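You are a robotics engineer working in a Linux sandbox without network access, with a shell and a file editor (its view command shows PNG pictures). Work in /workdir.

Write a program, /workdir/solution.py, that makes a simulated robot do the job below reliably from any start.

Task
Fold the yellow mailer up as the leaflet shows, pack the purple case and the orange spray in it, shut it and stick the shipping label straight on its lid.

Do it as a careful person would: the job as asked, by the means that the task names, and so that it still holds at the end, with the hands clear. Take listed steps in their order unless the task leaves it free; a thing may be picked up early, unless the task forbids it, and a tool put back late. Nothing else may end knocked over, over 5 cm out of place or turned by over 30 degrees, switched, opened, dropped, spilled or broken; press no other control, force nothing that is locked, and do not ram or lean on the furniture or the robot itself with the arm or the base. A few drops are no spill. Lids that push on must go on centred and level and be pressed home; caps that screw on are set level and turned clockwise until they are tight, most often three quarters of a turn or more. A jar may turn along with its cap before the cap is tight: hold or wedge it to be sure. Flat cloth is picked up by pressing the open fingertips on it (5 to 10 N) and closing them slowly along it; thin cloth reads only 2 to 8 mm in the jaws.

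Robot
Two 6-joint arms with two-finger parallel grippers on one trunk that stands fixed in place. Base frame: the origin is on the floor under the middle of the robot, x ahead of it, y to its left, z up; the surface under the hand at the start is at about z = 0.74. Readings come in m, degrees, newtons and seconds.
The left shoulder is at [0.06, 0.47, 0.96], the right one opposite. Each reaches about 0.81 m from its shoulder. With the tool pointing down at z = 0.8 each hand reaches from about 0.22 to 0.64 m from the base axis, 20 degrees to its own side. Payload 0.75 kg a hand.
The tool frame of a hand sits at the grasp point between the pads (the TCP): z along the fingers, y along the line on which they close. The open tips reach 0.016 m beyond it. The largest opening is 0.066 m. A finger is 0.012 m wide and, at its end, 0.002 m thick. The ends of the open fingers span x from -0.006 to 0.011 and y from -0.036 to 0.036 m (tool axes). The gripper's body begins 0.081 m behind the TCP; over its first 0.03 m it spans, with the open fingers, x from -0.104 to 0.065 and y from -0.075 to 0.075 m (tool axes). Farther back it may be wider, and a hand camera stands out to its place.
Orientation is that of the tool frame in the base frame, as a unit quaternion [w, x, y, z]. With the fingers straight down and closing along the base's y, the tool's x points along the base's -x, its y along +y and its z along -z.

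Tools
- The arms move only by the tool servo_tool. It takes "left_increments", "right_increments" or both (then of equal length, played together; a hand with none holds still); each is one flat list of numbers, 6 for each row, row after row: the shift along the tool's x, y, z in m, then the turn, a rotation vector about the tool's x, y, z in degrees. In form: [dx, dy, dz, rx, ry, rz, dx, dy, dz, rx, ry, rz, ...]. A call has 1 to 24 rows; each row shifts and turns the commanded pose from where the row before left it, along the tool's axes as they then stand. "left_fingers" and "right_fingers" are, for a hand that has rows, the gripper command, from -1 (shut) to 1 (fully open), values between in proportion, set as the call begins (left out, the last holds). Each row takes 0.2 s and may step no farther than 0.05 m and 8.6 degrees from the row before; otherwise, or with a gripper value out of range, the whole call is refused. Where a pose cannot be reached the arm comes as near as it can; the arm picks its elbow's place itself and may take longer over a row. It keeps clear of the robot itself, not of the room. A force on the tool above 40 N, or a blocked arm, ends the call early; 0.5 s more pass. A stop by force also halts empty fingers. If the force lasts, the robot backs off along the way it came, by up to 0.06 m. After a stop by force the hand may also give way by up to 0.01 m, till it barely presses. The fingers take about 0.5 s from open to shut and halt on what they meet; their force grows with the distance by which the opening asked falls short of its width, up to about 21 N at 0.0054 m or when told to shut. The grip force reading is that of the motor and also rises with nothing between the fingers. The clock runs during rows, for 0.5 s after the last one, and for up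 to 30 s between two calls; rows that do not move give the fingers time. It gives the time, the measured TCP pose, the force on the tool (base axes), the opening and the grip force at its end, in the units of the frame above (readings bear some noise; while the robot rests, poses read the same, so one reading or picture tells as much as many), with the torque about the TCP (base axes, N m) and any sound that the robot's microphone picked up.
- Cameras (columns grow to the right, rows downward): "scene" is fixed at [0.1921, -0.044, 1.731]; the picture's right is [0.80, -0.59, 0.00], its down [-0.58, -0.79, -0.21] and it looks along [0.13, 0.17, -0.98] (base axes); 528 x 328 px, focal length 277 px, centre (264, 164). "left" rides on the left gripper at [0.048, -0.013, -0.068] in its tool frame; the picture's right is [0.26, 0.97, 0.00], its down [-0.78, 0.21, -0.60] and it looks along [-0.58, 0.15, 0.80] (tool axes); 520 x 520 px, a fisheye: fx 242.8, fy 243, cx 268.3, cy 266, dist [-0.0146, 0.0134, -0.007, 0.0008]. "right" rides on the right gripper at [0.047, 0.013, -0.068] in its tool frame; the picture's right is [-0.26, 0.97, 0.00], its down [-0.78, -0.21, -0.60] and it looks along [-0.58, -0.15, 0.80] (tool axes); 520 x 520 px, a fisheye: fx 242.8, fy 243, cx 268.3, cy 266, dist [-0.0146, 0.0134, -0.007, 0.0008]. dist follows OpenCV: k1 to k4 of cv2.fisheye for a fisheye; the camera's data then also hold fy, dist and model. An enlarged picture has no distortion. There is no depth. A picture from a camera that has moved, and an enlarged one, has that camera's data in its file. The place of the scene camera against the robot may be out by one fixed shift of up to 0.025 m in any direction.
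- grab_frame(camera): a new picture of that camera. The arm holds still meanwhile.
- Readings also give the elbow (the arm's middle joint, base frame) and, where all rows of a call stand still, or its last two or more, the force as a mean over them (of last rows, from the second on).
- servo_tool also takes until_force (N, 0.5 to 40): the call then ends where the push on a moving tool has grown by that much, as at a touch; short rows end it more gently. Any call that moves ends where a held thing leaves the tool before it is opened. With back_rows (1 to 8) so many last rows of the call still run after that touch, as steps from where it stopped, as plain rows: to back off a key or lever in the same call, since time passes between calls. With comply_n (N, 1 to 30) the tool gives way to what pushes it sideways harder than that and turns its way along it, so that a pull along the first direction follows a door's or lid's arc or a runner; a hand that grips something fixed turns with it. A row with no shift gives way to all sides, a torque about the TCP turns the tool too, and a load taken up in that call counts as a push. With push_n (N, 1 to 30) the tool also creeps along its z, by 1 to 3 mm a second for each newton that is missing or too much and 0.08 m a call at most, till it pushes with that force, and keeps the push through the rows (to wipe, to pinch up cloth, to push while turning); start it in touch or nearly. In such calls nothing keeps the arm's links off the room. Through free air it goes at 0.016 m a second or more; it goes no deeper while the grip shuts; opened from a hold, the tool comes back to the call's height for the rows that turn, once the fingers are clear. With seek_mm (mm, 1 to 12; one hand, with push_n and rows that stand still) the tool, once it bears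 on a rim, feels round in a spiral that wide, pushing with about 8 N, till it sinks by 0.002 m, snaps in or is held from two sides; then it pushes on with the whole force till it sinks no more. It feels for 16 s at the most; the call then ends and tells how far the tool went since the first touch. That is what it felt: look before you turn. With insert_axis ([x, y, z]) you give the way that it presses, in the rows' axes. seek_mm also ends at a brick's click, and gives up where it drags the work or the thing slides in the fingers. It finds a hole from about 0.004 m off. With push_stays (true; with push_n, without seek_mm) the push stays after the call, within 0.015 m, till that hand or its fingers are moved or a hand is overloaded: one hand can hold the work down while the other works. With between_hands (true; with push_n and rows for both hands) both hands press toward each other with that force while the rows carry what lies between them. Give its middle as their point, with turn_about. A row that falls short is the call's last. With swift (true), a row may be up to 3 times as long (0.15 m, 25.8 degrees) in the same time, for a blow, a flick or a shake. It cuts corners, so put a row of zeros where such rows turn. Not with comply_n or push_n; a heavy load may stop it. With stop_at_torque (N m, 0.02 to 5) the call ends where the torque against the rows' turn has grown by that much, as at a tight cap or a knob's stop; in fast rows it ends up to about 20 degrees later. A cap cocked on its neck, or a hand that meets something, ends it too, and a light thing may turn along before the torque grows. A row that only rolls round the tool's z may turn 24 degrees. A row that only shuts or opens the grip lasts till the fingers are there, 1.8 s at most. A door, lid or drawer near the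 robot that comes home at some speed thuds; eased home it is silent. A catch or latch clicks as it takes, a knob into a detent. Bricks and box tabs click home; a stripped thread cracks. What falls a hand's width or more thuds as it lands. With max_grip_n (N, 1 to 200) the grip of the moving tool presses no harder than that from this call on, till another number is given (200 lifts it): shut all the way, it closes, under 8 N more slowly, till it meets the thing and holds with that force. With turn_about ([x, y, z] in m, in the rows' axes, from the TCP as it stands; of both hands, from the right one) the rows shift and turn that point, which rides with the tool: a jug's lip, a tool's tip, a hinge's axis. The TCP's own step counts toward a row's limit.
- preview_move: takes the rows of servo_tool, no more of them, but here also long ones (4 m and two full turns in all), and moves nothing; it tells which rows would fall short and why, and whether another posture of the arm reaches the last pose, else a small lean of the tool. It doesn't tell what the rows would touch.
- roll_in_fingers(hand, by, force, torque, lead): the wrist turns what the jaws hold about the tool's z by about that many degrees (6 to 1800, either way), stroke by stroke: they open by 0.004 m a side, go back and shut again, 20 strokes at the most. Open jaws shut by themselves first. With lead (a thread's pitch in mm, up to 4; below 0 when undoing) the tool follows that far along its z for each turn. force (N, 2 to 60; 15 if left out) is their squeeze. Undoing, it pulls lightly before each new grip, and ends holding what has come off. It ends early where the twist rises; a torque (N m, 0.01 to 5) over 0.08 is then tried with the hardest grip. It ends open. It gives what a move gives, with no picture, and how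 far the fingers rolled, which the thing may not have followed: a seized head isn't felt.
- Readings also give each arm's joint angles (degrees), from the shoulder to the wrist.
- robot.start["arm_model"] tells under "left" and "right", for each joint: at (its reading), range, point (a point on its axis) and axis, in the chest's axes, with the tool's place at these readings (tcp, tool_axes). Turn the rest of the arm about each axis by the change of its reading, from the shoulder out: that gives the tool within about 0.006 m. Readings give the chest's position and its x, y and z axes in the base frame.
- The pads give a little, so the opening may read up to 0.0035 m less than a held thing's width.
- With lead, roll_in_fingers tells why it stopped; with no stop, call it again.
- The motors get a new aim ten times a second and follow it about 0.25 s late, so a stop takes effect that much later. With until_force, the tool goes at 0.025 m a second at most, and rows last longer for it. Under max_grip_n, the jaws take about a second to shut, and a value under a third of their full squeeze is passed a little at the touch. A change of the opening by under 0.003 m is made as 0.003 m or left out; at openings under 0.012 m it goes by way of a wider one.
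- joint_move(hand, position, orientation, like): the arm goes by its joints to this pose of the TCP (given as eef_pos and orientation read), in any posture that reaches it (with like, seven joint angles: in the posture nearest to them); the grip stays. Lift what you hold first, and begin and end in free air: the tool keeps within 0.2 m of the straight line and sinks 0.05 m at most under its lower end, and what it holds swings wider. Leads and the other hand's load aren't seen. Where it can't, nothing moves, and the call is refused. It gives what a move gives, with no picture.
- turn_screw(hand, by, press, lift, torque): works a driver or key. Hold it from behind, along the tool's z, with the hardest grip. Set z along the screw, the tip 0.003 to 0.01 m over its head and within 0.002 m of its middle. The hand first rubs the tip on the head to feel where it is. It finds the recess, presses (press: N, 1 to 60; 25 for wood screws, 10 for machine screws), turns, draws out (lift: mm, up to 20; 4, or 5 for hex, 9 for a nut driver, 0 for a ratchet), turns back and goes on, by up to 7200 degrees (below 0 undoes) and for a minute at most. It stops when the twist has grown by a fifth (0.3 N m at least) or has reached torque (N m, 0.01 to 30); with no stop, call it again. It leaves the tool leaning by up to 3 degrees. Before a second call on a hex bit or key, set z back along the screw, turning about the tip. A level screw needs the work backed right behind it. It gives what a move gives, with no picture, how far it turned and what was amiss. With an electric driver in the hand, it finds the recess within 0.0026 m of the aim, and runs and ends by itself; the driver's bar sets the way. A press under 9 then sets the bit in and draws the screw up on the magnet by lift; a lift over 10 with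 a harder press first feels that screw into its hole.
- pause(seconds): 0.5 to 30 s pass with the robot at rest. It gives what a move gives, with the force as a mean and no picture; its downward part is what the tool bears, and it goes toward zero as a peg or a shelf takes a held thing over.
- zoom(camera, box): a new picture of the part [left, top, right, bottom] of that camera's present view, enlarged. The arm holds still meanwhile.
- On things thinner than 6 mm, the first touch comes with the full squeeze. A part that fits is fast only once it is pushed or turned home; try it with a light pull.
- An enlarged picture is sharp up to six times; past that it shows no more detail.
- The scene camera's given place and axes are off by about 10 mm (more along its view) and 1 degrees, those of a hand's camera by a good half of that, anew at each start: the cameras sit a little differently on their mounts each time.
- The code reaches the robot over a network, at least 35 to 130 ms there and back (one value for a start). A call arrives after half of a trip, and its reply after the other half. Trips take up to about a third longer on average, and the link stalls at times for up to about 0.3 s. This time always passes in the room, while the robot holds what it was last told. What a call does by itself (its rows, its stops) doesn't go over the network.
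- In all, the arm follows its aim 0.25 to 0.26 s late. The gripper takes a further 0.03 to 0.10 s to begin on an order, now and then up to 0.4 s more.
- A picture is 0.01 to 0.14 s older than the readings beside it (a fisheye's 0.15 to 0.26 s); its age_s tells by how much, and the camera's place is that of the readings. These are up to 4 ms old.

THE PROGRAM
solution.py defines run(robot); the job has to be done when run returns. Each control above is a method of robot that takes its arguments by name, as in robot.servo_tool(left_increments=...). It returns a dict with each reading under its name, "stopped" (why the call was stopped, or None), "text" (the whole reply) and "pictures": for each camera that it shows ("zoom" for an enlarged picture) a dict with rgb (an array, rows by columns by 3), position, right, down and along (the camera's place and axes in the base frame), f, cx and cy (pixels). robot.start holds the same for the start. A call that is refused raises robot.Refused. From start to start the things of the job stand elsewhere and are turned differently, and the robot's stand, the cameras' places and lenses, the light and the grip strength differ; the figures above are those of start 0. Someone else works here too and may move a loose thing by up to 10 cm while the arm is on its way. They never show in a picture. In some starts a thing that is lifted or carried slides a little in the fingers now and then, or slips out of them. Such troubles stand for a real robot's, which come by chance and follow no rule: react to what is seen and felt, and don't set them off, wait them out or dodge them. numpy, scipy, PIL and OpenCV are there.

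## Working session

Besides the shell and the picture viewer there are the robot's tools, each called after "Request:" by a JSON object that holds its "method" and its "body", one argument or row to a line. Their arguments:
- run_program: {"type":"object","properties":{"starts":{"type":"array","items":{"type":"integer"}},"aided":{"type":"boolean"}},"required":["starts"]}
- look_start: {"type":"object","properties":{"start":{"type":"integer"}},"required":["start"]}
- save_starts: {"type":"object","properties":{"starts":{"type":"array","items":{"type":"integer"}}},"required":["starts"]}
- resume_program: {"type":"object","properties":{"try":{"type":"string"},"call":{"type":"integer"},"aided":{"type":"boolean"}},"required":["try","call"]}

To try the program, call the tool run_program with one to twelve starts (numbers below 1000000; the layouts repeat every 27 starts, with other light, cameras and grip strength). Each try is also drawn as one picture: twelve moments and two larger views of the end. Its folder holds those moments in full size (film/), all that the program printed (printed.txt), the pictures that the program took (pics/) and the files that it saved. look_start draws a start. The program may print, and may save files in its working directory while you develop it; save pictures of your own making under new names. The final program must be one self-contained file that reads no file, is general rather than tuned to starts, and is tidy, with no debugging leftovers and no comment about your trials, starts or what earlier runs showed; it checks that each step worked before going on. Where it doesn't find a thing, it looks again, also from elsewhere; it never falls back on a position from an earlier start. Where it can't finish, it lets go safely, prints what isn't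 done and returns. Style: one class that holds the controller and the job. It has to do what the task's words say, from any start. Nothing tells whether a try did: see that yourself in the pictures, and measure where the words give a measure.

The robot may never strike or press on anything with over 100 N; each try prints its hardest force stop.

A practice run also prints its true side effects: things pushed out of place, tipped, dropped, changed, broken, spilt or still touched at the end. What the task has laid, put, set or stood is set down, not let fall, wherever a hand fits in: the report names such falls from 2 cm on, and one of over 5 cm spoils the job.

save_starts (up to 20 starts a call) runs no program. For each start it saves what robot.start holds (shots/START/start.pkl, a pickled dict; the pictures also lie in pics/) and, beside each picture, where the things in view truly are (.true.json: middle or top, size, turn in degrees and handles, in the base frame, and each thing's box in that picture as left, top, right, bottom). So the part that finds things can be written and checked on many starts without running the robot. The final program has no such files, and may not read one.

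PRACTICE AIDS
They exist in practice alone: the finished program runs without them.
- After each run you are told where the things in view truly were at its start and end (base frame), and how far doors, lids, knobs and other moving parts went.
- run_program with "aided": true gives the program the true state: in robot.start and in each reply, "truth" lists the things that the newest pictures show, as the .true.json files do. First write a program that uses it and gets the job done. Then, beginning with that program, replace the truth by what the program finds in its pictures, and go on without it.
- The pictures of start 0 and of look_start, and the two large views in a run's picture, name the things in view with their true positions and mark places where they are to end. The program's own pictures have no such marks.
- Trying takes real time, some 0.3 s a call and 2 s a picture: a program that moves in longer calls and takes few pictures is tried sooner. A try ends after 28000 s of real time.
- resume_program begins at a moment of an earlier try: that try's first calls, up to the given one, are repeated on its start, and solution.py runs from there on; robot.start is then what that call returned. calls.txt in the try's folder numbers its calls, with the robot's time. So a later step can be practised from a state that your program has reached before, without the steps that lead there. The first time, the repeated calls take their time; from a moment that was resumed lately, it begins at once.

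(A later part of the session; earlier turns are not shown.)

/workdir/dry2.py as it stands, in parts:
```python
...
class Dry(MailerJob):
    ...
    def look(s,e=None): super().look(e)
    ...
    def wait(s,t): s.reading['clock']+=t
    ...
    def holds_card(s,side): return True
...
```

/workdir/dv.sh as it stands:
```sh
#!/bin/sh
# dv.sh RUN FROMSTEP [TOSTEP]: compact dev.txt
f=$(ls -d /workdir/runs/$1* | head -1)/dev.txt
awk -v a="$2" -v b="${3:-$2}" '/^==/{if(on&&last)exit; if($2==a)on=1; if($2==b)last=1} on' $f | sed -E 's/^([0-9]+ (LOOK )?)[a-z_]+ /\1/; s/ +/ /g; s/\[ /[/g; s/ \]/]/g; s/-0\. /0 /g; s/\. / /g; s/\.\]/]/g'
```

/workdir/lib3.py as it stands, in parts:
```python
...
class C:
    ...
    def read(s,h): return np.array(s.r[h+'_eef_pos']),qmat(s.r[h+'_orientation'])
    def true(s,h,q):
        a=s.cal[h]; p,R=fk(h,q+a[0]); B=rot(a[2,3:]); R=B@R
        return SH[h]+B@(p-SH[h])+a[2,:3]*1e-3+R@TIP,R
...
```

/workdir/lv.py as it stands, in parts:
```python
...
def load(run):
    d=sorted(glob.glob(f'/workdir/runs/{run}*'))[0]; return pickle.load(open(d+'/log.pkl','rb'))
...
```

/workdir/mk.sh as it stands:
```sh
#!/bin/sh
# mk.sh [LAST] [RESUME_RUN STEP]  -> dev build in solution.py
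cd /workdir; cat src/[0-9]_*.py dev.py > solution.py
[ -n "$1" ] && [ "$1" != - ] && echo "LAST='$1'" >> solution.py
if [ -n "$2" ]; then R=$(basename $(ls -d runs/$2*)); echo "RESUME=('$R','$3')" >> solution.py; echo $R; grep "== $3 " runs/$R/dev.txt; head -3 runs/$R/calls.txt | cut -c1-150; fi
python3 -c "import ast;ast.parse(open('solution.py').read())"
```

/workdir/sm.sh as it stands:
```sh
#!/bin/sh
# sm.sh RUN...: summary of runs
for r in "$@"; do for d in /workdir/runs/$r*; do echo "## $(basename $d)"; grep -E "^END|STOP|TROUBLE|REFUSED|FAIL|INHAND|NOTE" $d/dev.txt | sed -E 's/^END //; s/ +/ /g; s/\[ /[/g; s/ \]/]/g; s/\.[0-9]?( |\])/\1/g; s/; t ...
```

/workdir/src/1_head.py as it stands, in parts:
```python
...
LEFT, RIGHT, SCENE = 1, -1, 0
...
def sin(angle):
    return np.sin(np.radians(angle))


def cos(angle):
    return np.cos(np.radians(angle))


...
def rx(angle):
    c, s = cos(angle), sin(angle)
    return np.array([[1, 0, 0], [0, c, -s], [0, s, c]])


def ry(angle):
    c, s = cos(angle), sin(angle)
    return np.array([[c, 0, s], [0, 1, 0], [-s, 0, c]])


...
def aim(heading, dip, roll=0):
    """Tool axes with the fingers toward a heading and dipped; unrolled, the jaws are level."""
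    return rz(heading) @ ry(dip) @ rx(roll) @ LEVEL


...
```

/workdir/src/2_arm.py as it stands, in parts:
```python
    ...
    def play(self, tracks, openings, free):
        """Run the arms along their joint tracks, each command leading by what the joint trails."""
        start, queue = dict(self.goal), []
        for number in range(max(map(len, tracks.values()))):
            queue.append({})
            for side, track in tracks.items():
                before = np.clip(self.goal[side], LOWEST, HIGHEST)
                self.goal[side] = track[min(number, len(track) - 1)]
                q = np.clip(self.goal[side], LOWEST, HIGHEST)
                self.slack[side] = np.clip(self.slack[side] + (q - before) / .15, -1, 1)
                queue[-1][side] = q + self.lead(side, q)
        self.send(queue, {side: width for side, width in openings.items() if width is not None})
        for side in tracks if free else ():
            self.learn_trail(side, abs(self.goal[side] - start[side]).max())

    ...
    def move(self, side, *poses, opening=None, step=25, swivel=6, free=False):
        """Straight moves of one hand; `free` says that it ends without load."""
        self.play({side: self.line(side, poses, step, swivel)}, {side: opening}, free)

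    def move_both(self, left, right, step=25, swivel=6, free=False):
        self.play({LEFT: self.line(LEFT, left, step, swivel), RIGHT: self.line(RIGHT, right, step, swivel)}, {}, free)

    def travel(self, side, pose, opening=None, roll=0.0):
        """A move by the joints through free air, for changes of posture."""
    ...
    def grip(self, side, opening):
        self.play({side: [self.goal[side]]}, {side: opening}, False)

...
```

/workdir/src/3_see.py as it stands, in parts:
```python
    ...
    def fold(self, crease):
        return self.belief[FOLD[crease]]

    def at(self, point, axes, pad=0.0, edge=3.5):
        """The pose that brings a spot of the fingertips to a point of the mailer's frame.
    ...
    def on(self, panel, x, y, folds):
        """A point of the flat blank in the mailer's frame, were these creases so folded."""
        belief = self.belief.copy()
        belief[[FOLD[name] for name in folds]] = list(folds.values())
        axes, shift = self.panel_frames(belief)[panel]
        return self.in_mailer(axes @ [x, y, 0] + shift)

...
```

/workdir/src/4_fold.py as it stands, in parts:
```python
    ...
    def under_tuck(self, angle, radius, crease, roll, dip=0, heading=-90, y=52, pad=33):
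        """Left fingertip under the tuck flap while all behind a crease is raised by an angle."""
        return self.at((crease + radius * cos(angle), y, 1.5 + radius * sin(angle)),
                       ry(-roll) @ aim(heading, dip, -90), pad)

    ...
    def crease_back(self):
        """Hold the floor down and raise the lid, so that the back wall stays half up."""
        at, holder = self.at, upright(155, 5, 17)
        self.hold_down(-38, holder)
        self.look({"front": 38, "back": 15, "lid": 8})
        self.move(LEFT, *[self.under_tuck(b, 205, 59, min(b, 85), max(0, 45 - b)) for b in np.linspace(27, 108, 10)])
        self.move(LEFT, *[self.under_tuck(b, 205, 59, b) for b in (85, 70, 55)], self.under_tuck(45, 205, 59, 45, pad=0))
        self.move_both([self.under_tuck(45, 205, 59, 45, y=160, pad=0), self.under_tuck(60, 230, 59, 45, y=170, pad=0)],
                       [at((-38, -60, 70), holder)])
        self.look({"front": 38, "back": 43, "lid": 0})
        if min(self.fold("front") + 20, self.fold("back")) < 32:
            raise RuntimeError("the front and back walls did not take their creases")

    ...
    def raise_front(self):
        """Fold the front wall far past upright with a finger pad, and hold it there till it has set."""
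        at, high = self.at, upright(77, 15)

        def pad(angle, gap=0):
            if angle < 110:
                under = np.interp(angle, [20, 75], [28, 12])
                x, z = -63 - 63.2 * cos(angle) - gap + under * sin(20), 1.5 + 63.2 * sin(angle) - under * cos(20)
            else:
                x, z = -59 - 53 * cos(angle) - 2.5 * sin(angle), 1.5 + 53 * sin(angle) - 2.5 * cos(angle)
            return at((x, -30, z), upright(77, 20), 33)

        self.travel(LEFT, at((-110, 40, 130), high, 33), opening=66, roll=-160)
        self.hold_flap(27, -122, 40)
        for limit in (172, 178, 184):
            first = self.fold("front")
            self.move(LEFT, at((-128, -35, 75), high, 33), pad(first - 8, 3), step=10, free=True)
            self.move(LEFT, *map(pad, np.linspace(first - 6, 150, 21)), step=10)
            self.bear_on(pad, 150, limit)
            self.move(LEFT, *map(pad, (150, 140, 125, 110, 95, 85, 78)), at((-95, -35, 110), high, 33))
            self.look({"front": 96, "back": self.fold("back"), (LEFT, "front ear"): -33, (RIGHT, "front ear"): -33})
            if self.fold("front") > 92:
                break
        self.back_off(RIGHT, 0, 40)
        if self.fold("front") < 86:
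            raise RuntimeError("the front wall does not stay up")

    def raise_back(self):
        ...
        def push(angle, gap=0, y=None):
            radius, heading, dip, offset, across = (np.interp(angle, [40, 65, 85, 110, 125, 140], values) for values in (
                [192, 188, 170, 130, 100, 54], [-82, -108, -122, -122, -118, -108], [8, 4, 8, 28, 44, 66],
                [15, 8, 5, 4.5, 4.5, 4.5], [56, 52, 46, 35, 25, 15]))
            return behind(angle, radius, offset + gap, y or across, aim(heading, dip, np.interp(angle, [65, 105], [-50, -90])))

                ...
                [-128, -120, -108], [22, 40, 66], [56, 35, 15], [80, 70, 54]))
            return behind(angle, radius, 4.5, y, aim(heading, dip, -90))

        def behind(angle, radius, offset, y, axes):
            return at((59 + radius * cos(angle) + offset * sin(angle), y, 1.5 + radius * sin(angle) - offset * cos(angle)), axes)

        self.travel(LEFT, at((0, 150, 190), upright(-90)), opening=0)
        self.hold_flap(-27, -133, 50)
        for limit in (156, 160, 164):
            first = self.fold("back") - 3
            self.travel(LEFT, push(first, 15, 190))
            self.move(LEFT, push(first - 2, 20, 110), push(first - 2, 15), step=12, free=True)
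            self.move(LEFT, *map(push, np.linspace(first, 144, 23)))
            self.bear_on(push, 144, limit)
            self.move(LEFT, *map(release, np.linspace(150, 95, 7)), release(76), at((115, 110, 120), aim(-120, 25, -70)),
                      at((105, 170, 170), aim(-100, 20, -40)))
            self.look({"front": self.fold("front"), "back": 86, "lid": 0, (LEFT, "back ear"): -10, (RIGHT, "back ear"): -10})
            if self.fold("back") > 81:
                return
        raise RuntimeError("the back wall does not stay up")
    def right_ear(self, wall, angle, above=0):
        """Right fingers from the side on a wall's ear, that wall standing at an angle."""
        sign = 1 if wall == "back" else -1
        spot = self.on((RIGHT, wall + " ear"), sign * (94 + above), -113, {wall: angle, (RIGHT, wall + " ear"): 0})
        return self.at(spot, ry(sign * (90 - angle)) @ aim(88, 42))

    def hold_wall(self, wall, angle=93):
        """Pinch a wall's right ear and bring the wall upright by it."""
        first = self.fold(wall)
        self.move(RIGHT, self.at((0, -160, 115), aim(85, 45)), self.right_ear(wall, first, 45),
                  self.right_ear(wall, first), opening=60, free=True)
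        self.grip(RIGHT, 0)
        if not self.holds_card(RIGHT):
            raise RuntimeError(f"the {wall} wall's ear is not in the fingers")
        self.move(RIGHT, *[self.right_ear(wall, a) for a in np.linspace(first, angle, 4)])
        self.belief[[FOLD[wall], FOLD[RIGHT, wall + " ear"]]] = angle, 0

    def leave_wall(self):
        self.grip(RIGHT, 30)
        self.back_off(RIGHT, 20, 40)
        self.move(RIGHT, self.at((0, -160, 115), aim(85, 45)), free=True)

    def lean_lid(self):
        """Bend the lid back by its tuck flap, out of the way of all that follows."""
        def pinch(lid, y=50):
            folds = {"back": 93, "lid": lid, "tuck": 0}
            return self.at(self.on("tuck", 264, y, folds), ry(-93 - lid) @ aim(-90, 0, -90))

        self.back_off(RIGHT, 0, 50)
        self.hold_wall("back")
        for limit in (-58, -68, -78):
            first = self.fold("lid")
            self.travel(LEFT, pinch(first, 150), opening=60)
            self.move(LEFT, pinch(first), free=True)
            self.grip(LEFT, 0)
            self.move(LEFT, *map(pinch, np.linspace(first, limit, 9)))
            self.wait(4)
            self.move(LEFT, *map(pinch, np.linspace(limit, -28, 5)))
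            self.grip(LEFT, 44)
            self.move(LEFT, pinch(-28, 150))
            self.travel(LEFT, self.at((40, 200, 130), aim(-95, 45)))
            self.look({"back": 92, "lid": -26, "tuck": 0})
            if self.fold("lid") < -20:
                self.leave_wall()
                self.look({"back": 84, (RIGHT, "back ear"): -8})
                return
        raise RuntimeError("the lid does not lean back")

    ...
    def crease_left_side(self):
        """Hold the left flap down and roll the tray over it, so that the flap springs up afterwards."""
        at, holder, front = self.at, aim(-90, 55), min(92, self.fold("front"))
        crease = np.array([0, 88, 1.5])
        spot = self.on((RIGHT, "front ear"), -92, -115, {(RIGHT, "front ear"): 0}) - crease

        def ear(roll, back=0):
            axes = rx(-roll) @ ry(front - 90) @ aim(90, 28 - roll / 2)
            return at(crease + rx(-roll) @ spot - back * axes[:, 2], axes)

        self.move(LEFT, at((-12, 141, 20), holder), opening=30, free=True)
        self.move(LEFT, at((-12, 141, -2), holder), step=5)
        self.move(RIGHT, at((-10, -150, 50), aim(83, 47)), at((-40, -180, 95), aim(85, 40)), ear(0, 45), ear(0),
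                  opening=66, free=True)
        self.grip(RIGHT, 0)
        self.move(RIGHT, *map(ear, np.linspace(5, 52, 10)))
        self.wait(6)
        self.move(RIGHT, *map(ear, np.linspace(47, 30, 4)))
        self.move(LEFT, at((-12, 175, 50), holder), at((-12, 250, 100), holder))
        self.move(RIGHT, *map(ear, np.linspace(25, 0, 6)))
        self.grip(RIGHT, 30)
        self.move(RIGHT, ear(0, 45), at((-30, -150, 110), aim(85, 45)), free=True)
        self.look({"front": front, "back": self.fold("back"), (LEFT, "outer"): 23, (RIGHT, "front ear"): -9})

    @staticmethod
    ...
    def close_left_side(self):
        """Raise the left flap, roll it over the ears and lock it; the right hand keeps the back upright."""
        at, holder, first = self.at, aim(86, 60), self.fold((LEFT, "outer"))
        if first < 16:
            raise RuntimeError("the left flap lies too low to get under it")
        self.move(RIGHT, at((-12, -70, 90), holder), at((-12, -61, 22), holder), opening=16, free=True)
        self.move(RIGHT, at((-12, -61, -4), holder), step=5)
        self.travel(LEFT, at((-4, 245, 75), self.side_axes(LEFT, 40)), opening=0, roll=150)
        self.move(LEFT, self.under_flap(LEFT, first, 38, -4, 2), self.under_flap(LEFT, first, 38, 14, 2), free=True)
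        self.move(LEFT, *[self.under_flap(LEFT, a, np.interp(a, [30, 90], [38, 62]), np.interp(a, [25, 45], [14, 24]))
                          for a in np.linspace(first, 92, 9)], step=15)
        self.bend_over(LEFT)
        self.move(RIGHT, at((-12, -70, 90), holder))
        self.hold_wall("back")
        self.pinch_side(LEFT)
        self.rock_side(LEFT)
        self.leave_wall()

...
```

```bash
cd /workdir && sh sm.sh 079 && sh dv.sh 078 raise_front raise_back | sed -E 's/ F\[[^]]*\]//g'
```

```text
## 079_start10
calibrate 54 t90 [350 126 0];slide_out 63 t103 [388 133 -3];crease_front 76 t142 [383 131 -4] F=38;crease_back 88 t163 [386 136 -4] B=42;square_up 98 t183 [388 135 -3] B=40;raise_front 126 t239 [389 130 -4] Rfe=-41 F=96 Lfe=-41;raise_back 150 t289 [387 130 -3] Rbe=-13 B=88 Lbe=-13;166 LOOK lean_lid FAIL 4.6s [391 128 -3] err [-4 -2 1] B=92/88 lid=-26 tuck=0;169 LOOK lean_lid FAIL 4.9s [391 128 -3] err [-4 -2 1] B=92/87 lid=-26 tuck=0;TROUBLE 169 the mailer does not look as it should;lean_lid 169 t316 [391 132 -5] Rbe=-0 lid=-29;

## 079_start13
calibrate 54 t89 [250 76 0];slide_out 63 t102 [296 80 -2];crease_front 88 t156 [343 92 -2] B=17 F=34;crease_back 100 t176 [346 93 -3] B=43;square_up 109 t193 [381 91 0] B=40;raise_front 137 t249 [384 86 -1] Rfe=-42 F=97 Lfe=-42;raise_back 161 t300 [384 86 -1] Rbe=-20 B=90 lid=-3 Lbe=-20;lean_lid 183 t331 [386 85 -2] Rbe=-6 B=85 lid=-27;fold_left_ears 217 t421 [386 85 -2] Lbe=83 F=92 Lfe=83;crease_left_side 231 t446 [386 83 -3];TROUBLE 231 the left flap lies too low to get under it;close_left_side 231 t446 [386 83 -3];

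## 079_start8
calibrate 54 t93 [300 176 0];slide_out 63 t107 [343 187 -4];crease_front 76 t146 [338 185 -5] F=38;crease_back 88 t163 [341 186 -5] B=43;square_up 98 t182 [377 183 0];raise_front 126 t233 [382 179 -2] Rfe=-44 F=97 Lfe=-44;raise_back 150 t285 [382 179 -2] Rbe=-19 Lbe=-19 B=90;lean_lid 172 t318 [380 177 -3] Rbe=-5 B=84 lid=-28;fold_left_ears 206 t411 [378 176 -3] Lbe=83 F=92 Lfe=83;crease_left_side 220 t437 [382 174 -3];TROUBLE 220 the left flap lies too low to get under it;close_left_side 220 t437 [382 174 -3];

== raise_front from call 97
99 l[-79 37 137] e[0 1 -2]f op65.3 M[0 -0.5 -0.1]
100 r[27 -120 28] e[-1 0 0]f op40.3 M[0 -0.5 -0.1]
101 r[28 -120 6] e[5 7 16] op40.9 M[0 -0.5 -0.1]
104 LOOK 0.74 1.9s [379.1 81.2 0.4] err [0 0.3 0]
105 l[-81 -33 21] e[-1 1 -2]f op65.3 M[0 -0.3 -0]
106 l[4 -35 50] e[-3 -1 0] op66.0 M[1 -0.3 -0] F=130
107 l[18 -38 41] e[-4 -4 16] op66.0 M[5 -1.3 -1] F=146 Rfe=-16 Lfe=-16
109 l[-62 -37 119] e[2 2 0] op65.3 M[6 -2.3 -1] Rfe=-34 F=94 Lfe=-34
112 LOOK 0.82 0.6s [385.3 79.5 -0.9] err [0.2 0.6 -0.3] F=94/94 B=39/39 Lfe=-34/-34 Rfe=-34/-34
113 r[22 -127 31] e[2 -2 1]f op40.3 M[-1.2 -1.6 0.3]
END raise_front 113 t228 [383 75 -1] Rfe=-34 F=94 Lfe=-34
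== raise_back from call 113
114 l[1 148 190] e[1 1 0]f op0.0 M[-1.2 -1.6 0.3]
115 r[-26 -128 28] e[1 2 1]f op50.5 M[-1.2 -1.6 0.3]
116 r[-29 -130 7] e[2 8 16] op50.5 M[-0.2 -1.6 0.3]
119 LOOK 0.84 0.5s [385 78.8 -1.1] err [0 -0.1 0.6]
120 l[236 188 93] e[1 -3 2]f op0.0 M[0 0.1 -0.6]
121 l[239 56 86] e[2 0 1]f op0.0 M[0 0.1 -0.6]
123 l[19 19 54] e[1 2 3] op0.0 M[0 0.1 -0.6] B=134 lid=2
124 l[23 15 38] e[9 1 11] op0.0 M[0 0.1 -0.6] B=142 Rbe=-9 Lbe=-8
126 l[109 169 172] e[2 0 -1] op0.0 M[0 0.1 0.4] Rbe=-11 Lbe=-11 B=87
129 LOOK 0.83 0.5s [385 79.1 -0.9] err [-0.1 0.2 -0.3] F=95/94 B=86/87 lid=2 Lbe=-9/-11 Rbe=-11/-11
END raise_back 129 t275 [384 76 -1] Rbe=-11 B=87 Lbe=-11
```

```bash
cd /workdir && sh dv.sh 079_start10 lean_lid | sed -E 's/ F\[[^]]*\]//g'; sh dv.sh 079_start8 crease_left_side; sh dv.sh 079_start13 raise_back crease_left_side| sed -E 's/ F\[[^]]*\]//g' | cut -c1-150 | head -90
```

```text
== lean_lid from call 150
151 r[-28 -135 41] e[0 -1 1]f op49.7 M[-1.9 -2.9 0.6]
152 r[59 -115 31] e[-2 -4 -8]f op59.6 M[-1.9 -2.9 0.6]
153 r[60 -114 31] e[-1 -3 -8] op2.0 M[2.1 -1.9 -0.4] Rbe=1
154 r[57 -111 41] e[0 0 2] op2.0 M[8.1 4.1 -3.4] tilt5 Rbe=-2
155 l[48 150 208] e[1 0 -1]f op60.3 M[8.1 3.1 -4.4] tilt4
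156 l[48 50 210] e[1 0 1]f op60.3 M[8.1 4.1 -4.4] tilt5
157 l[49 48 210] e[2 -2 1] op2.0 M[2.1 1.1 -0.4] tilt5 Rbe=1
158 l[173 48 150] e[-2 -1 2] op2.0 M[3.1 1.1 -1.4] tilt3 lid=-55
160 l[119 51 197] e[2 1 0] op2.0 M[4.1 2.1 -1.4] tilt5 lid=-29
161 l[118 50 197] e[1 0 1] op44.0 M[4.1 2.1 -1.4] tilt5
162 l[117 150 196] e[0 0 0] op44.0 M[4.1 2.1 -1.4] tilt5
163 l[40 197 133] e[0 -1 1]f op44.0 M[4.1 2.1 -1.4] tilt6
166 LOOK FAIL 4.6s [391.8 128.5 -3.9] err [-4.1 -2.1 1.4] B=92/88 lid=-26 tuck=0
169 LOOK FAIL 4.9s [391.8 128.5 -3.9] err [-4.1 -2.1 1.4] B=92/87 lid=-26 tuck=0
TROUBLE 169 the mailer does not look as it should
END lean_lid 169 t316 [391 132 -5] Rbe=-0 lid=-29
== crease_left_side from call 206
207 l[-12 139 22] e[0 1 0]f F[3 1 4] op29.8 M[0.1 0.4 -0.4]
208 l[-10 137 7] e[2 -2 7] F[-17 7 27] op30.2 M[0.1 0.4 -0.4]
209 r[-56 -114 38] e[1 0 0]f F[-4 -9 6] op65.8 M[2.1 -0.6 -0.4] Rfe=-55
210 r[-58 -112 36] e[-1 1 -1] F[-4 -8 4] op0.0 M[2.1 -1.6 -0.4] Rfe=-44
211 r[-58 -8 183] e[-1 0 0] F[-10 -22 -3] op0.0 M[3.1 -1.6 -0.4]
213 r[-57 -68 134] e[0 1 0] F[8 14 -4] op0.0 M[4.1 -2.6 -0.4]
214 l[-11 247 103] e[1 0 1] F[-1 -1 -8] op29.8 M[4.1 -1.6 -0.4]
215 r[-59 -113 37] e[-1 0 0] F[1 3 3] op0.0 M[4.1 -1.6 -0.4]
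216 r[-59 -113 36] e[-1 0 -1] F[0 2 4] op30.1 M[4.1 -1.6 -0.4] F=91
217 r[-30 -146 113] e[0 2 1]f F[1 0 -5] op30.1 M[4.1 -1.6 -0.4]
220 LOOK 0.90 0.5s [383.1 174.8 -2.9] err [0 -0.8 0.3] F=91/91 B=84 Lfe=79/83 Lo=1/-0 Rfe=-43/-44
END crease_left_side 220 t437 [382 174 -3]
== raise_back from call 137
138 l[-1 148 190] e[-1 1 0]f op0.0 M[-2.2 -2.4 0.4]
139 r[-25 -130 28] e[2 1 1]f op50.2 M[-2.2 -2.4 0.4]
140 r[-28 -131 7] e[3 8 16] op50.2 M[-2.2 -2.4 0.4]
143 LOOK 0.80 0.5s [382.5 87.5 -1.4] err [-0.1 0.6 -0.4]
144 l[235 185 115] e[2 -5 18]f op0.0 M[0.1 -0.6 -0.6]
145 l[248 69 108] e[13 13 18]f op0.0 M[0.1 -0.6 -0.6]
147 l[22 14 41] e[1 0 4] op0.0 M[0.1 -0.6 0.4] B=140 Rbe=-6 Lbe=-6
148 l[22 13 38] e[2 -1 3] op0.0 M[0.1 -0.6 0.4] Rbe=-9 Lbe=-9
149 l[21 13 37] e[2 -1 3] op0.0 M[0.1 -0.6 0.4] B=143 Rbe=-12 Lbe=-12
150 l[20 13 36] e[2 -1 4] op0.0 M[0.1 -0.6 0.4] Rbe=-15 Lbe=-15
151 l[20 13 35] e[3 -1 4] op0.0 M[0.1 -0.6 0.4] B=145 Ri=1 Rbe=-18 Lbe=-18
152 l[19 13 34] e[3 -1 5] op0.0 M[0.1 -0.6 0.4] Rbe=-21 Lbe=-21
153 l[19 13 33] e[4 -1 6] op0.0 M[0.1 -0.6 0.4] B=147 Rbe=-24 Lbe=-24
158 l[105 167 167] e[-2 -1 -5] op0.0 M[-0.9 -0.6 0.4] Rbe=-20 B=90 Lbe=-20
161 LOOK 0.90 0.5s [382.1 87.2 -1.3] err [0.5 0.3 -0.3] F=96/96 B=90/90 lid=2 Lbe=-20/-20 Rbe=-20/-20
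END raise_back 161 t300 [384 86 -1] Rbe=-20 B=90 lid=-3 Lbe=-20
== lean_lid from call 161
162 r[-28 -138 40] e[1 -1 -1]f op50.2 M[-1.5 -2.3 0.3]
163 r[58 -110 42] e[-1 0 3]f op60.2 M[-1.5 -2.3 0.3]
164 r[60 -109 42] e[1 1 3] op1.9 M[4.5 -1.3 -0.7] Rbe=1
165 r[58 -109 42] e[1 1 3] op1.9 M[4.5 -0.3 -1.7] B=93
166 l[42 148 206] e[-3 -1 -4]f op59.7 M[4.5 -0.3 -1.7]
167 l[43 51 207] e[-1 1 -2]f op59.7 M[4.5 -0.3 -1.7]
168 l[45 50 207] e[1 0 -2] op1.9 M[4.5 -1.3 -1.7] tuck=-1 lid=3
169 l[174 49 151] e[-1 -1 3] op1.9 M[0.5 -1.3 -0.7] lid=-54
171 l[117 49 196] e[0 -1 0] op1.9 M[1.5 -1.3 -0.7] lid=-27
172 l[117 49 197] e[-1 -1 0] op44.0 M[1.5 -1.3 -0.7]
173 l[116 150 197] e[-1 0 1] op44.0 M[1.5 -1.3 -0.7] tilt1
174 l[40 196 133] e[1 -1 0]f op44.0 M[1.5 -1.3 -0.7] tilt1
177 LOOK 0.86 0.6s [384.2 87 -1.9] err [0.6 1.1 0] B=95/93 lid=-31/-27 tuck=0
178 r[55 -108 44] e[-1 2 5] op30.0 M[-0.6 -1.1 -0] Rbe=-6 B=85
179 r[53 -125 90] e[-2 0 -3]f op30.0 M[-0.6 -1.1 -0]
180 r[-1 -157 117] e[-1 1 0]f op30.0 M[-0.6 -1.1 -0]
183 LOOK 0.86 0.5s [383.1 85.3 -2.5] err [-0.5 -0.6 -0.5] B=87 Rbe=-5/-6
END lean_lid 183 t331 [386 85 -2] Rbe=-6 B=85 lid=-27
== fold_left_ears from call 183
184 r[-10 -127 28] e[0 1 1]f op50.0 M[0.5 0.6 0.5]
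185 r[-10 -126 7] e[4 9 16] op50.0 M[0.5 0.6 0.5]
188 LOOK 0.82 0.6s [383.5 86 -2.4] err [-0.1 0.1 -0.4]
190 l[-85 126 124] e[-1 1 -1]f op32.1 M[0.1 -0.1 0.4]
191 l[-82 115 38] e[0 1 2]f op32.1 M[0.1 -0.1 0.4]
192 l[-82 115 36] e[1 1 -1] op1.9 M[0.1 -0.1 0.4] Lfe=-40 F=95
194 l[-32 53 34] e[0 -2 1] op1.9 M[0.1 -0.1 0.4] Lfe=140 F=90
196 l[-17 87 33] e[1 -1 1] op1.9 M[0.1 -0.1 0.4] Lfe=87
197 l[-18 89 33] e[0 2 1] op24.0 M[0.1 -0.1 0.4] Lfe=83
198 l[-15 87 116] e[-1 0 -1]f op24.0 M[0.1 -0.1 0.4]
199 l[-21 189 153] e[-1 -1 -1] op24.0 M[0.1 -0.1 0.4]
200 l[-11 188 133] e[1 1 1]f op30.0 M[0.1 -0.1 0.4]
203 LOOK 0.84 0.5s [383.8 85.9 -2.4] err [0.2 0 -0.4] F=92/92 Lfe=85
204 l[92 167 104] e[-2 1 -3]f op32.9 M[-0.2 0 0.4]
205 l[71 116 34] e[-1 0 -1]f op32.9 M[-0.2 0 0.4]
206 l[71 116 34] e[-1 -1 -2] op1.9 M[-0.2 0 0.4] Lbe=-19
208 l[36 59 34] e[0 -1 -1] op2.4 M[-1.2 0 0.4] Lbe=138 B=88
210 l[24 86 33] e[-1 -1 -1] op1.9 M[-0.2 0 0.4] Lbe=87 B=90
211 l[24 87 34] e[-1 0 0] op24.0 M[-0.2 0 0.4] Lbe=83 B=86
212 l[-4 88 114] e[-2 1 0]f op24.0 M[-0.2 0 0.4]
213 l[-21 191 152] e[-1 1 -1] op24.0 M[-0.2 0 0.4]
214 l[-11 188 134] e[1 1 2]f op30.0 M[-0.2 0 0.4]
217 LOOK 0.86 0.5s [383.1 85.9 -2] err [-0.4 0 -0] B=86 Lbe=87
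END fold_left_ears 217 t421 [386 85 -2] Lbe=83 F=92 Lfe=83
== crease_left_side from call 217
218 l[-14 139 22] e[-2 1 0]f op30.0 M[0.4 0 0]
219 l[-10 136 7] e[2 -2 7] op30.8 M[0.4 0 0]
220 r[-56 -115 38] e[2 -1 1]f op65.9 M[0.4 -3 -1] Rfe=-51
221 r[-56 -112 37] e[2 2 0] op0.0 M[0.4 -3 -1] Rfe=-42
222 r[-58 -8 184] e[-1 0 0] op0.0 M[1.4 -3 -1]
224 r[-58 -67 134] e[0 2 0] op0.0 M[1.4 -4 -1]
225 l[-11 247 101] e[1 0 -1] op30.0 M[0.4 -2 -1]
226 r[-57 -113 37] e[0 1 0] op0.0 M[0.4 -2 -1]
227 r[-58 -113 36] e[0 0 -1] op30.0 M[0.4 -2 -1]
228 r[-28 -145 115] e[2 3 3]f op30.0 M[0.4 -2 -1]
231 LOOK 0.89 0.4s [384.5 83.3 -2.6] err [0.9 -0.6 0.3] F=91/91 B=85 Lfe=89/83 Lo=1/0 Rfe=-41/-42
END crease_left_side 231 t446 [386 83 -3]
```

```bash
cd /workdir && python3 - <<'E'
import re
def sub(f,a,b):
    s=open(f).read(); assert s.count(a)==1,(f,a,s.count(a)); open(f,'w').write(s.replace(a,b))
A='src/2_arm.py'; F='src/4_fold.py'
sub(A,'''        start, queue = dict(self.goal), []
        for number''','''        start, queue = dict(self.goal), []
        for side, track in tracks.items() if free else ():
            before = ([start[side]] + track)[-2]
            track[-1:] = [before + (track[-1] - before) * share for share in (.55, .85, 1)]
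        for number''')
sub(A,'''        """Run the arms along their joint tracks, each command leading by what the joint trails."""''',
'''        """Run the arms along joint tracks, each command leading by what the joint trails.

        A move that ends in free air is eased out, so that no joint swings past its goal and sticks there.
        """''')
sub(F,'''        self.move_both([self.under_tuck(45, 205, 59, 45, y=160, pad=0), self.under_tuck(60, 230, 59, 45, y=170, pad=0)],
                       [at((-38, -60, 70), holder)])''','''        self.move_both([self.under_tuck(45, 205, 59, 45, y=100, pad=0), self.under_tuck(62, 235, 59, 45, y=125, pad=0),
                        self.under_tuck(68, 235, 59, 45, y=170, pad=0)], [at((-38, -60, 70), holder)])''')
sub(F,'[-82, -108, -122, -122, -118, -108], [8, 4, 8, 28, 44, 66]','[-88, -108, -122, -122, -118, -108], [14, 4, 8, 28, 44, 66]')
sub(F,'''            self.travel(LEFT, push(first, 15, 190))
            self.move(LEFT, push(first - 2, 20, 110), push(first - 2, 15), step=12, free=True)''',
'''            self.travel(LEFT, push(first, -70, 150))
            self.move(LEFT, push(first, -40, 102), push(first, 6, 100), push(first, 6), step=12, free=True)''')
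sub(F,'for limit in (172, 178, 184)','for limit in (168, 176, 184)')
sub(F,'for limit in (156, 160, 164)','for limit in (154, 160, 164)')
sub(F,'''            self.look({"back": 92, "lid": -26, "tuck": 0})
            if self.fold("lid") < -20:
                self.leave_wall()
                self.look({"back": 84, (RIGHT, "back ear"): -8})
                return''','''            self.leave_wall()
            self.look({"back": 84, "lid": -27, "tuck": 0, (RIGHT, "back ear"): -8})
            if self.fold("lid") < -20:
                return''')
sub(F,'''        self.hold_wall("back")
        for limit in (-58, -68, -78):
''','''        for limit in (-58, -68, -78):
            self.hold_wall("back")
''')
sub(F,'''        self.move(RIGHT, self.at((0, -160, 115), aim(85, 45)), self.right_ear(wall, first, 45),
                  self.right_ear(wall, first), opening=60, free=True)
''','''        self.move(RIGHT, self.at((0, -160, 115), aim(85, 45)), self.right_ear(wall, first, 45), opening=60)
        self.move(RIGHT, self.right_ear(wall, first), step=12, free=True)
''')
sub(F,'''self.move(RIGHT, *[self.right_ear(wall, a) for a in np.linspace(first, angle, 4)])''','''self.move(RIGHT, *[self.right_ear(wall, a, -2) for a in np.linspace(first, angle, 4)])''')
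sub(F,'''        spot = self.on((RIGHT, "front ear"), -92, -115, {(RIGHT, "front ear"): 0}) - crease

        def ear(roll, back=0):
            axes = rx(-roll) @ ry(front - 90) @ aim(90, 28 - roll / 2)
            return at(crease + rx(-roll) @ spot - back * axes[:, 2], axes)

        self.move(LEFT, at((-12, 141, 20), holder), opening=30, free=True)
        self.move(LEFT, at((-12, 141, -2), holder), step=5)
        self.move(RIGHT, at((-10, -150, 50), aim(83, 47)), at((-40, -180, 95), aim(85, 40)), ear(0, 45), ear(0),
                  opening=66, free=True)
        self.grip(RIGHT, 0)
        self.move(RIGHT, *map(ear, np.linspace(5, 52, 10)))
        self.wait(6)
        self.move(RIGHT, *map(ear, np.linspace(47, 30, 4)))
        self.move(LEFT, at((-12, 175, 50), holder), at((-12, 250, 100), holder))
        self.move(RIGHT, *map(ear, np.linspace(25, 0, 6)))
        self.grip(RIGHT, 30)
        self.move(RIGHT, ear(0, 45), at((-30, -150, 110), aim(85, 45)), free=True)
        self.look({"front": front, "back": self.fold("back"), (LEFT, "outer"): 23, (RIGHT, "front ear"): -9})
''','''        handle = RIGHT, "front ear"

        def ear(roll, back=0, bent=0):
            spot = self.on(handle, -92, -115, {handle: bent}) - crease
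            axes = rx(-roll) @ ry(front - 90) @ aim(90 + bent / 2, 28 - roll / 2)
            return at(crease + rx(-roll) @ spot - back * axes[:, 2], axes)

        self.move(RIGHT, at((-10, -150, 50), aim(83, 47)), at((-40, -180, 95), aim(85, 40)))
        for roll in (52, 56, 58):
            bent = min(0, self.fold(handle))
            self.move(LEFT, at((-12, 141, 70), holder), at((-12, 141, 20), holder), opening=30, free=True)
            self.move(LEFT, at((-12, 141, -2), holder), step=5)
            self.move(RIGHT, ear(0, 55, bent), ear(0, 0, bent), opening=66, step=18, free=True)
            self.grip(RIGHT, 0)
            if self.holds_card(RIGHT):
                self.move(RIGHT, ear(0, 0, bent / 2), ear(0), *map(ear, np.linspace(5, roll, 10)))
                self.wait(6)
                self.move(RIGHT, *map(ear, np.linspace(47, 30, 4)))
            self.move(LEFT, at((-12, 175, 50), holder), at((-12, 250, 100), holder))
            if self.holds_card(RIGHT):
                self.move(RIGHT, *map(ear, np.linspace(25, 0, 6)))
            self.grip(RIGHT, 30)
            self.move(RIGHT, ear(0, 45), at((-30, -150, 110), aim(85, 45)), free=True)
            self.look({"front": front, "back": self.fold("back"), (LEFT, "outer"): 23, handle: -9})
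            if self.fold((LEFT, "outer")) > 16:
                return
        raise RuntimeError("the left flap lies too low to get under it")
''')
sub(F,'''        if first < 16:
            raise RuntimeError("the left flap lies too low to get under it")
''','')
E
time python3 dry2.py 13 8 10 21 22 0 -l close_left_side
```

```text
slide_out r.q5=6@4[13 21]
crease_front l.wrist/basket=7@15[13 21] r.mount/platform=3@17[13 8 21+] r.lean=-1@2[8]
crease_back r.mount/platform=0@2[22 13 21+]
raise_front l.cam/r mount=2@6[21 22 8+] r.body/feeder=-4@16[22 0 8]
fold_left_ears l.mount/Lw=3@6[0 10 8+] l.mount/lid=3@6[13 0 8+] l.f/F=0@6[22 10 13+] l.f/Lw=4@15[21 13 8+] l.body/Lw=7@15[21 8 10+]
crease_left_side r.jump=-21@11[21 8] r.lean=-2@6[21] l.f/case=-0@3[22]
close_left_side l.clamp=-73@4[21 8 13+] l.cam/case=8@4[10 8] r.cam/feeder=1@27[8 0 22+]
real	1m6.989s
user	1m6.744s
sys	0m0.183s
```

```bash
cd /workdir && python3 - <<'E'
import json,glob,numpy as np
for n in range(27):
    T={t['name']:t for f in glob.glob(f'shots/{n}/pics/*.true.json') for t in json.load(open(f))['things']}
    M=np.array(T['yellow mailer']['centre'][:2])*1e3
    o=f'{n} M{M.round()} '
    for k,(a,b) in(('purple case',(28,56)),('orange spray',(24,51))):
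        t=T[k]; c=np.array(t['centre'][:2])*1e3; y=np.radians(t['yaw']); R=np.array([[np.cos(y),-np.sin(y)],[np.sin(y),np.cos(y)]])
        P=np.array([[i*a,j*b] for i in(-1,1) for j in(-1,1)])@R.T+c
        lo=P[P[:,1].argmin()]
        o+=f"{k[7:]} x{c[0]:.0f} dy{c[1]-M[1]:.0f} yaw{t['yaw']:.0f} low(x{lo[0]:.0f},dy{lo[1]-M[1]:.0f}) "
    print(o)
E
```

```text
0 M[300.  76.] case x306 dy300 yaw-174 low(x284,dy241) spray x539 dy272 yaw-96 low(x587,dy243) 
1 M[300.  76.] case x345 dy293 yaw180 low(x373,dy237) spray x531 dy345 yaw62 low(x565,dy300) 
2 M[300.  76.] case x307 dy296 yaw-17 low(x317,dy234) spray x541 dy375 yaw-10 low(x556,dy321) 
3 M[300. 126.] case x412 dy340 yaw-26 low(x413,dy277) spray x546 dy384 yaw-14 low(x557,dy329) 
4 M[300.  76.] case x411 dy311 yaw146 low(x403,dy249) spray x527 dy314 yaw-176 low(x507,dy261) 
5 M[300. 126.] case x414 dy379 yaw116 low(x376,dy329) spray x539 dy272 yaw-96 low(x587,dy243) 
6 M[300. 126.] case x486 dy376 yaw137 low(x468,dy316) spray x539 dy273 yaw-96 low(x587,dy244) 
7 M[300.  76.] case x360 dy293 yaw19 low(x352,dy231) spray x539 dy272 yaw-96 low(x587,dy243) 
8 M[300. 176.] case x331 dy329 yaw106 low(x285,dy287) spray x537 dy295 yaw31 low(x543,dy239) 
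9 M[300.  76.] case x351 dy294 yaw83 low(x403,dy259) spray x539 dy272 yaw-96 low(x587,dy243) 
10 M[350. 126.] case x416 dy303 yaw64 low(x454,dy253) spray x572 dy359 yaw80 low(x618,dy327) 
11 M[300. 126.] case x316 dy269 yaw-76 low(x268,dy228) spray x539 dy272 yaw-96 low(x587,dy243) 
12 M[300.  76.] case x326 dy317 yaw115 low(x287,dy268) spray x539 dy273 yaw-96 low(x587,dy244) 
13 M[250.  76.] case x445 dy380 yaw-8 low(x465,dy321) spray x489 dy272 yaw-96 low(x537,dy243) 
14 M[300.  76.] case x374 dy332 yaw171 low(x393,dy272) spray x539 dy273 yaw-96 low(x587,dy244) 
15 M[300.  76.] case x395 dy357 yaw-93 low(x449,dy326) spray x539 dy373 yaw26 low(x540,dy317) 
16 M[300.  76.] case x408 dy362 yaw-70 low(x365,dy317) spray x537 dy297 yaw25 low(x537,dy241) 
17 M[300. 126.] case x386 dy321 yaw-78 low(x337,dy282) spray x539 dy273 yaw-96 low(x587,dy244) 
18 M[300.  76.] case x467 dy373 yaw133 low(x445,dy314) spray x539 dy272 yaw-96 low(x587,dy243) 
19 M[300.  76.] case x363 dy296 yaw-87 low(x309,dy265) spray x539 dy272 yaw-96 low(x587,dy243) 
20 M[300.  76.] case x403 dy374 yaw-135 low(x423,dy315) spray x539 dy273 yaw-96 low(x587,dy244) 
21 M[250. 176.] case x341 dy326 yaw-169 low(x324,dy266) spray x489 dy273 yaw-96 low(x537,dy244) 
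22 M[297.  87.] case x444 dy198 yaw88 low(x499,dy168) spray x519 dy349 yaw104 low(x475,dy313) 
23 M[249.  81.] case x438 dy376 yaw78 low(x487,dy337) spray x489 dy272 yaw-96 low(x537,dy243) 
24 M[250. 126.] case x359 dy363 yaw33 low(x366,dy301) spray x489 dy272 yaw-96 low(x537,dy243) 
25 M[350. 126.] case x366 dy267 yaw-88 low(x311,dy237) spray x589 dy272 yaw-96 low(x637,dy243) 
26 M[300.  76.] case x375 dy300 yaw-166 low(x361,dy239) spray x539 dy272 yaw-96 low(x587,dy243) 
```

```bash
cd /workdir && sh mk.sh -
```

```text
(no output)
```

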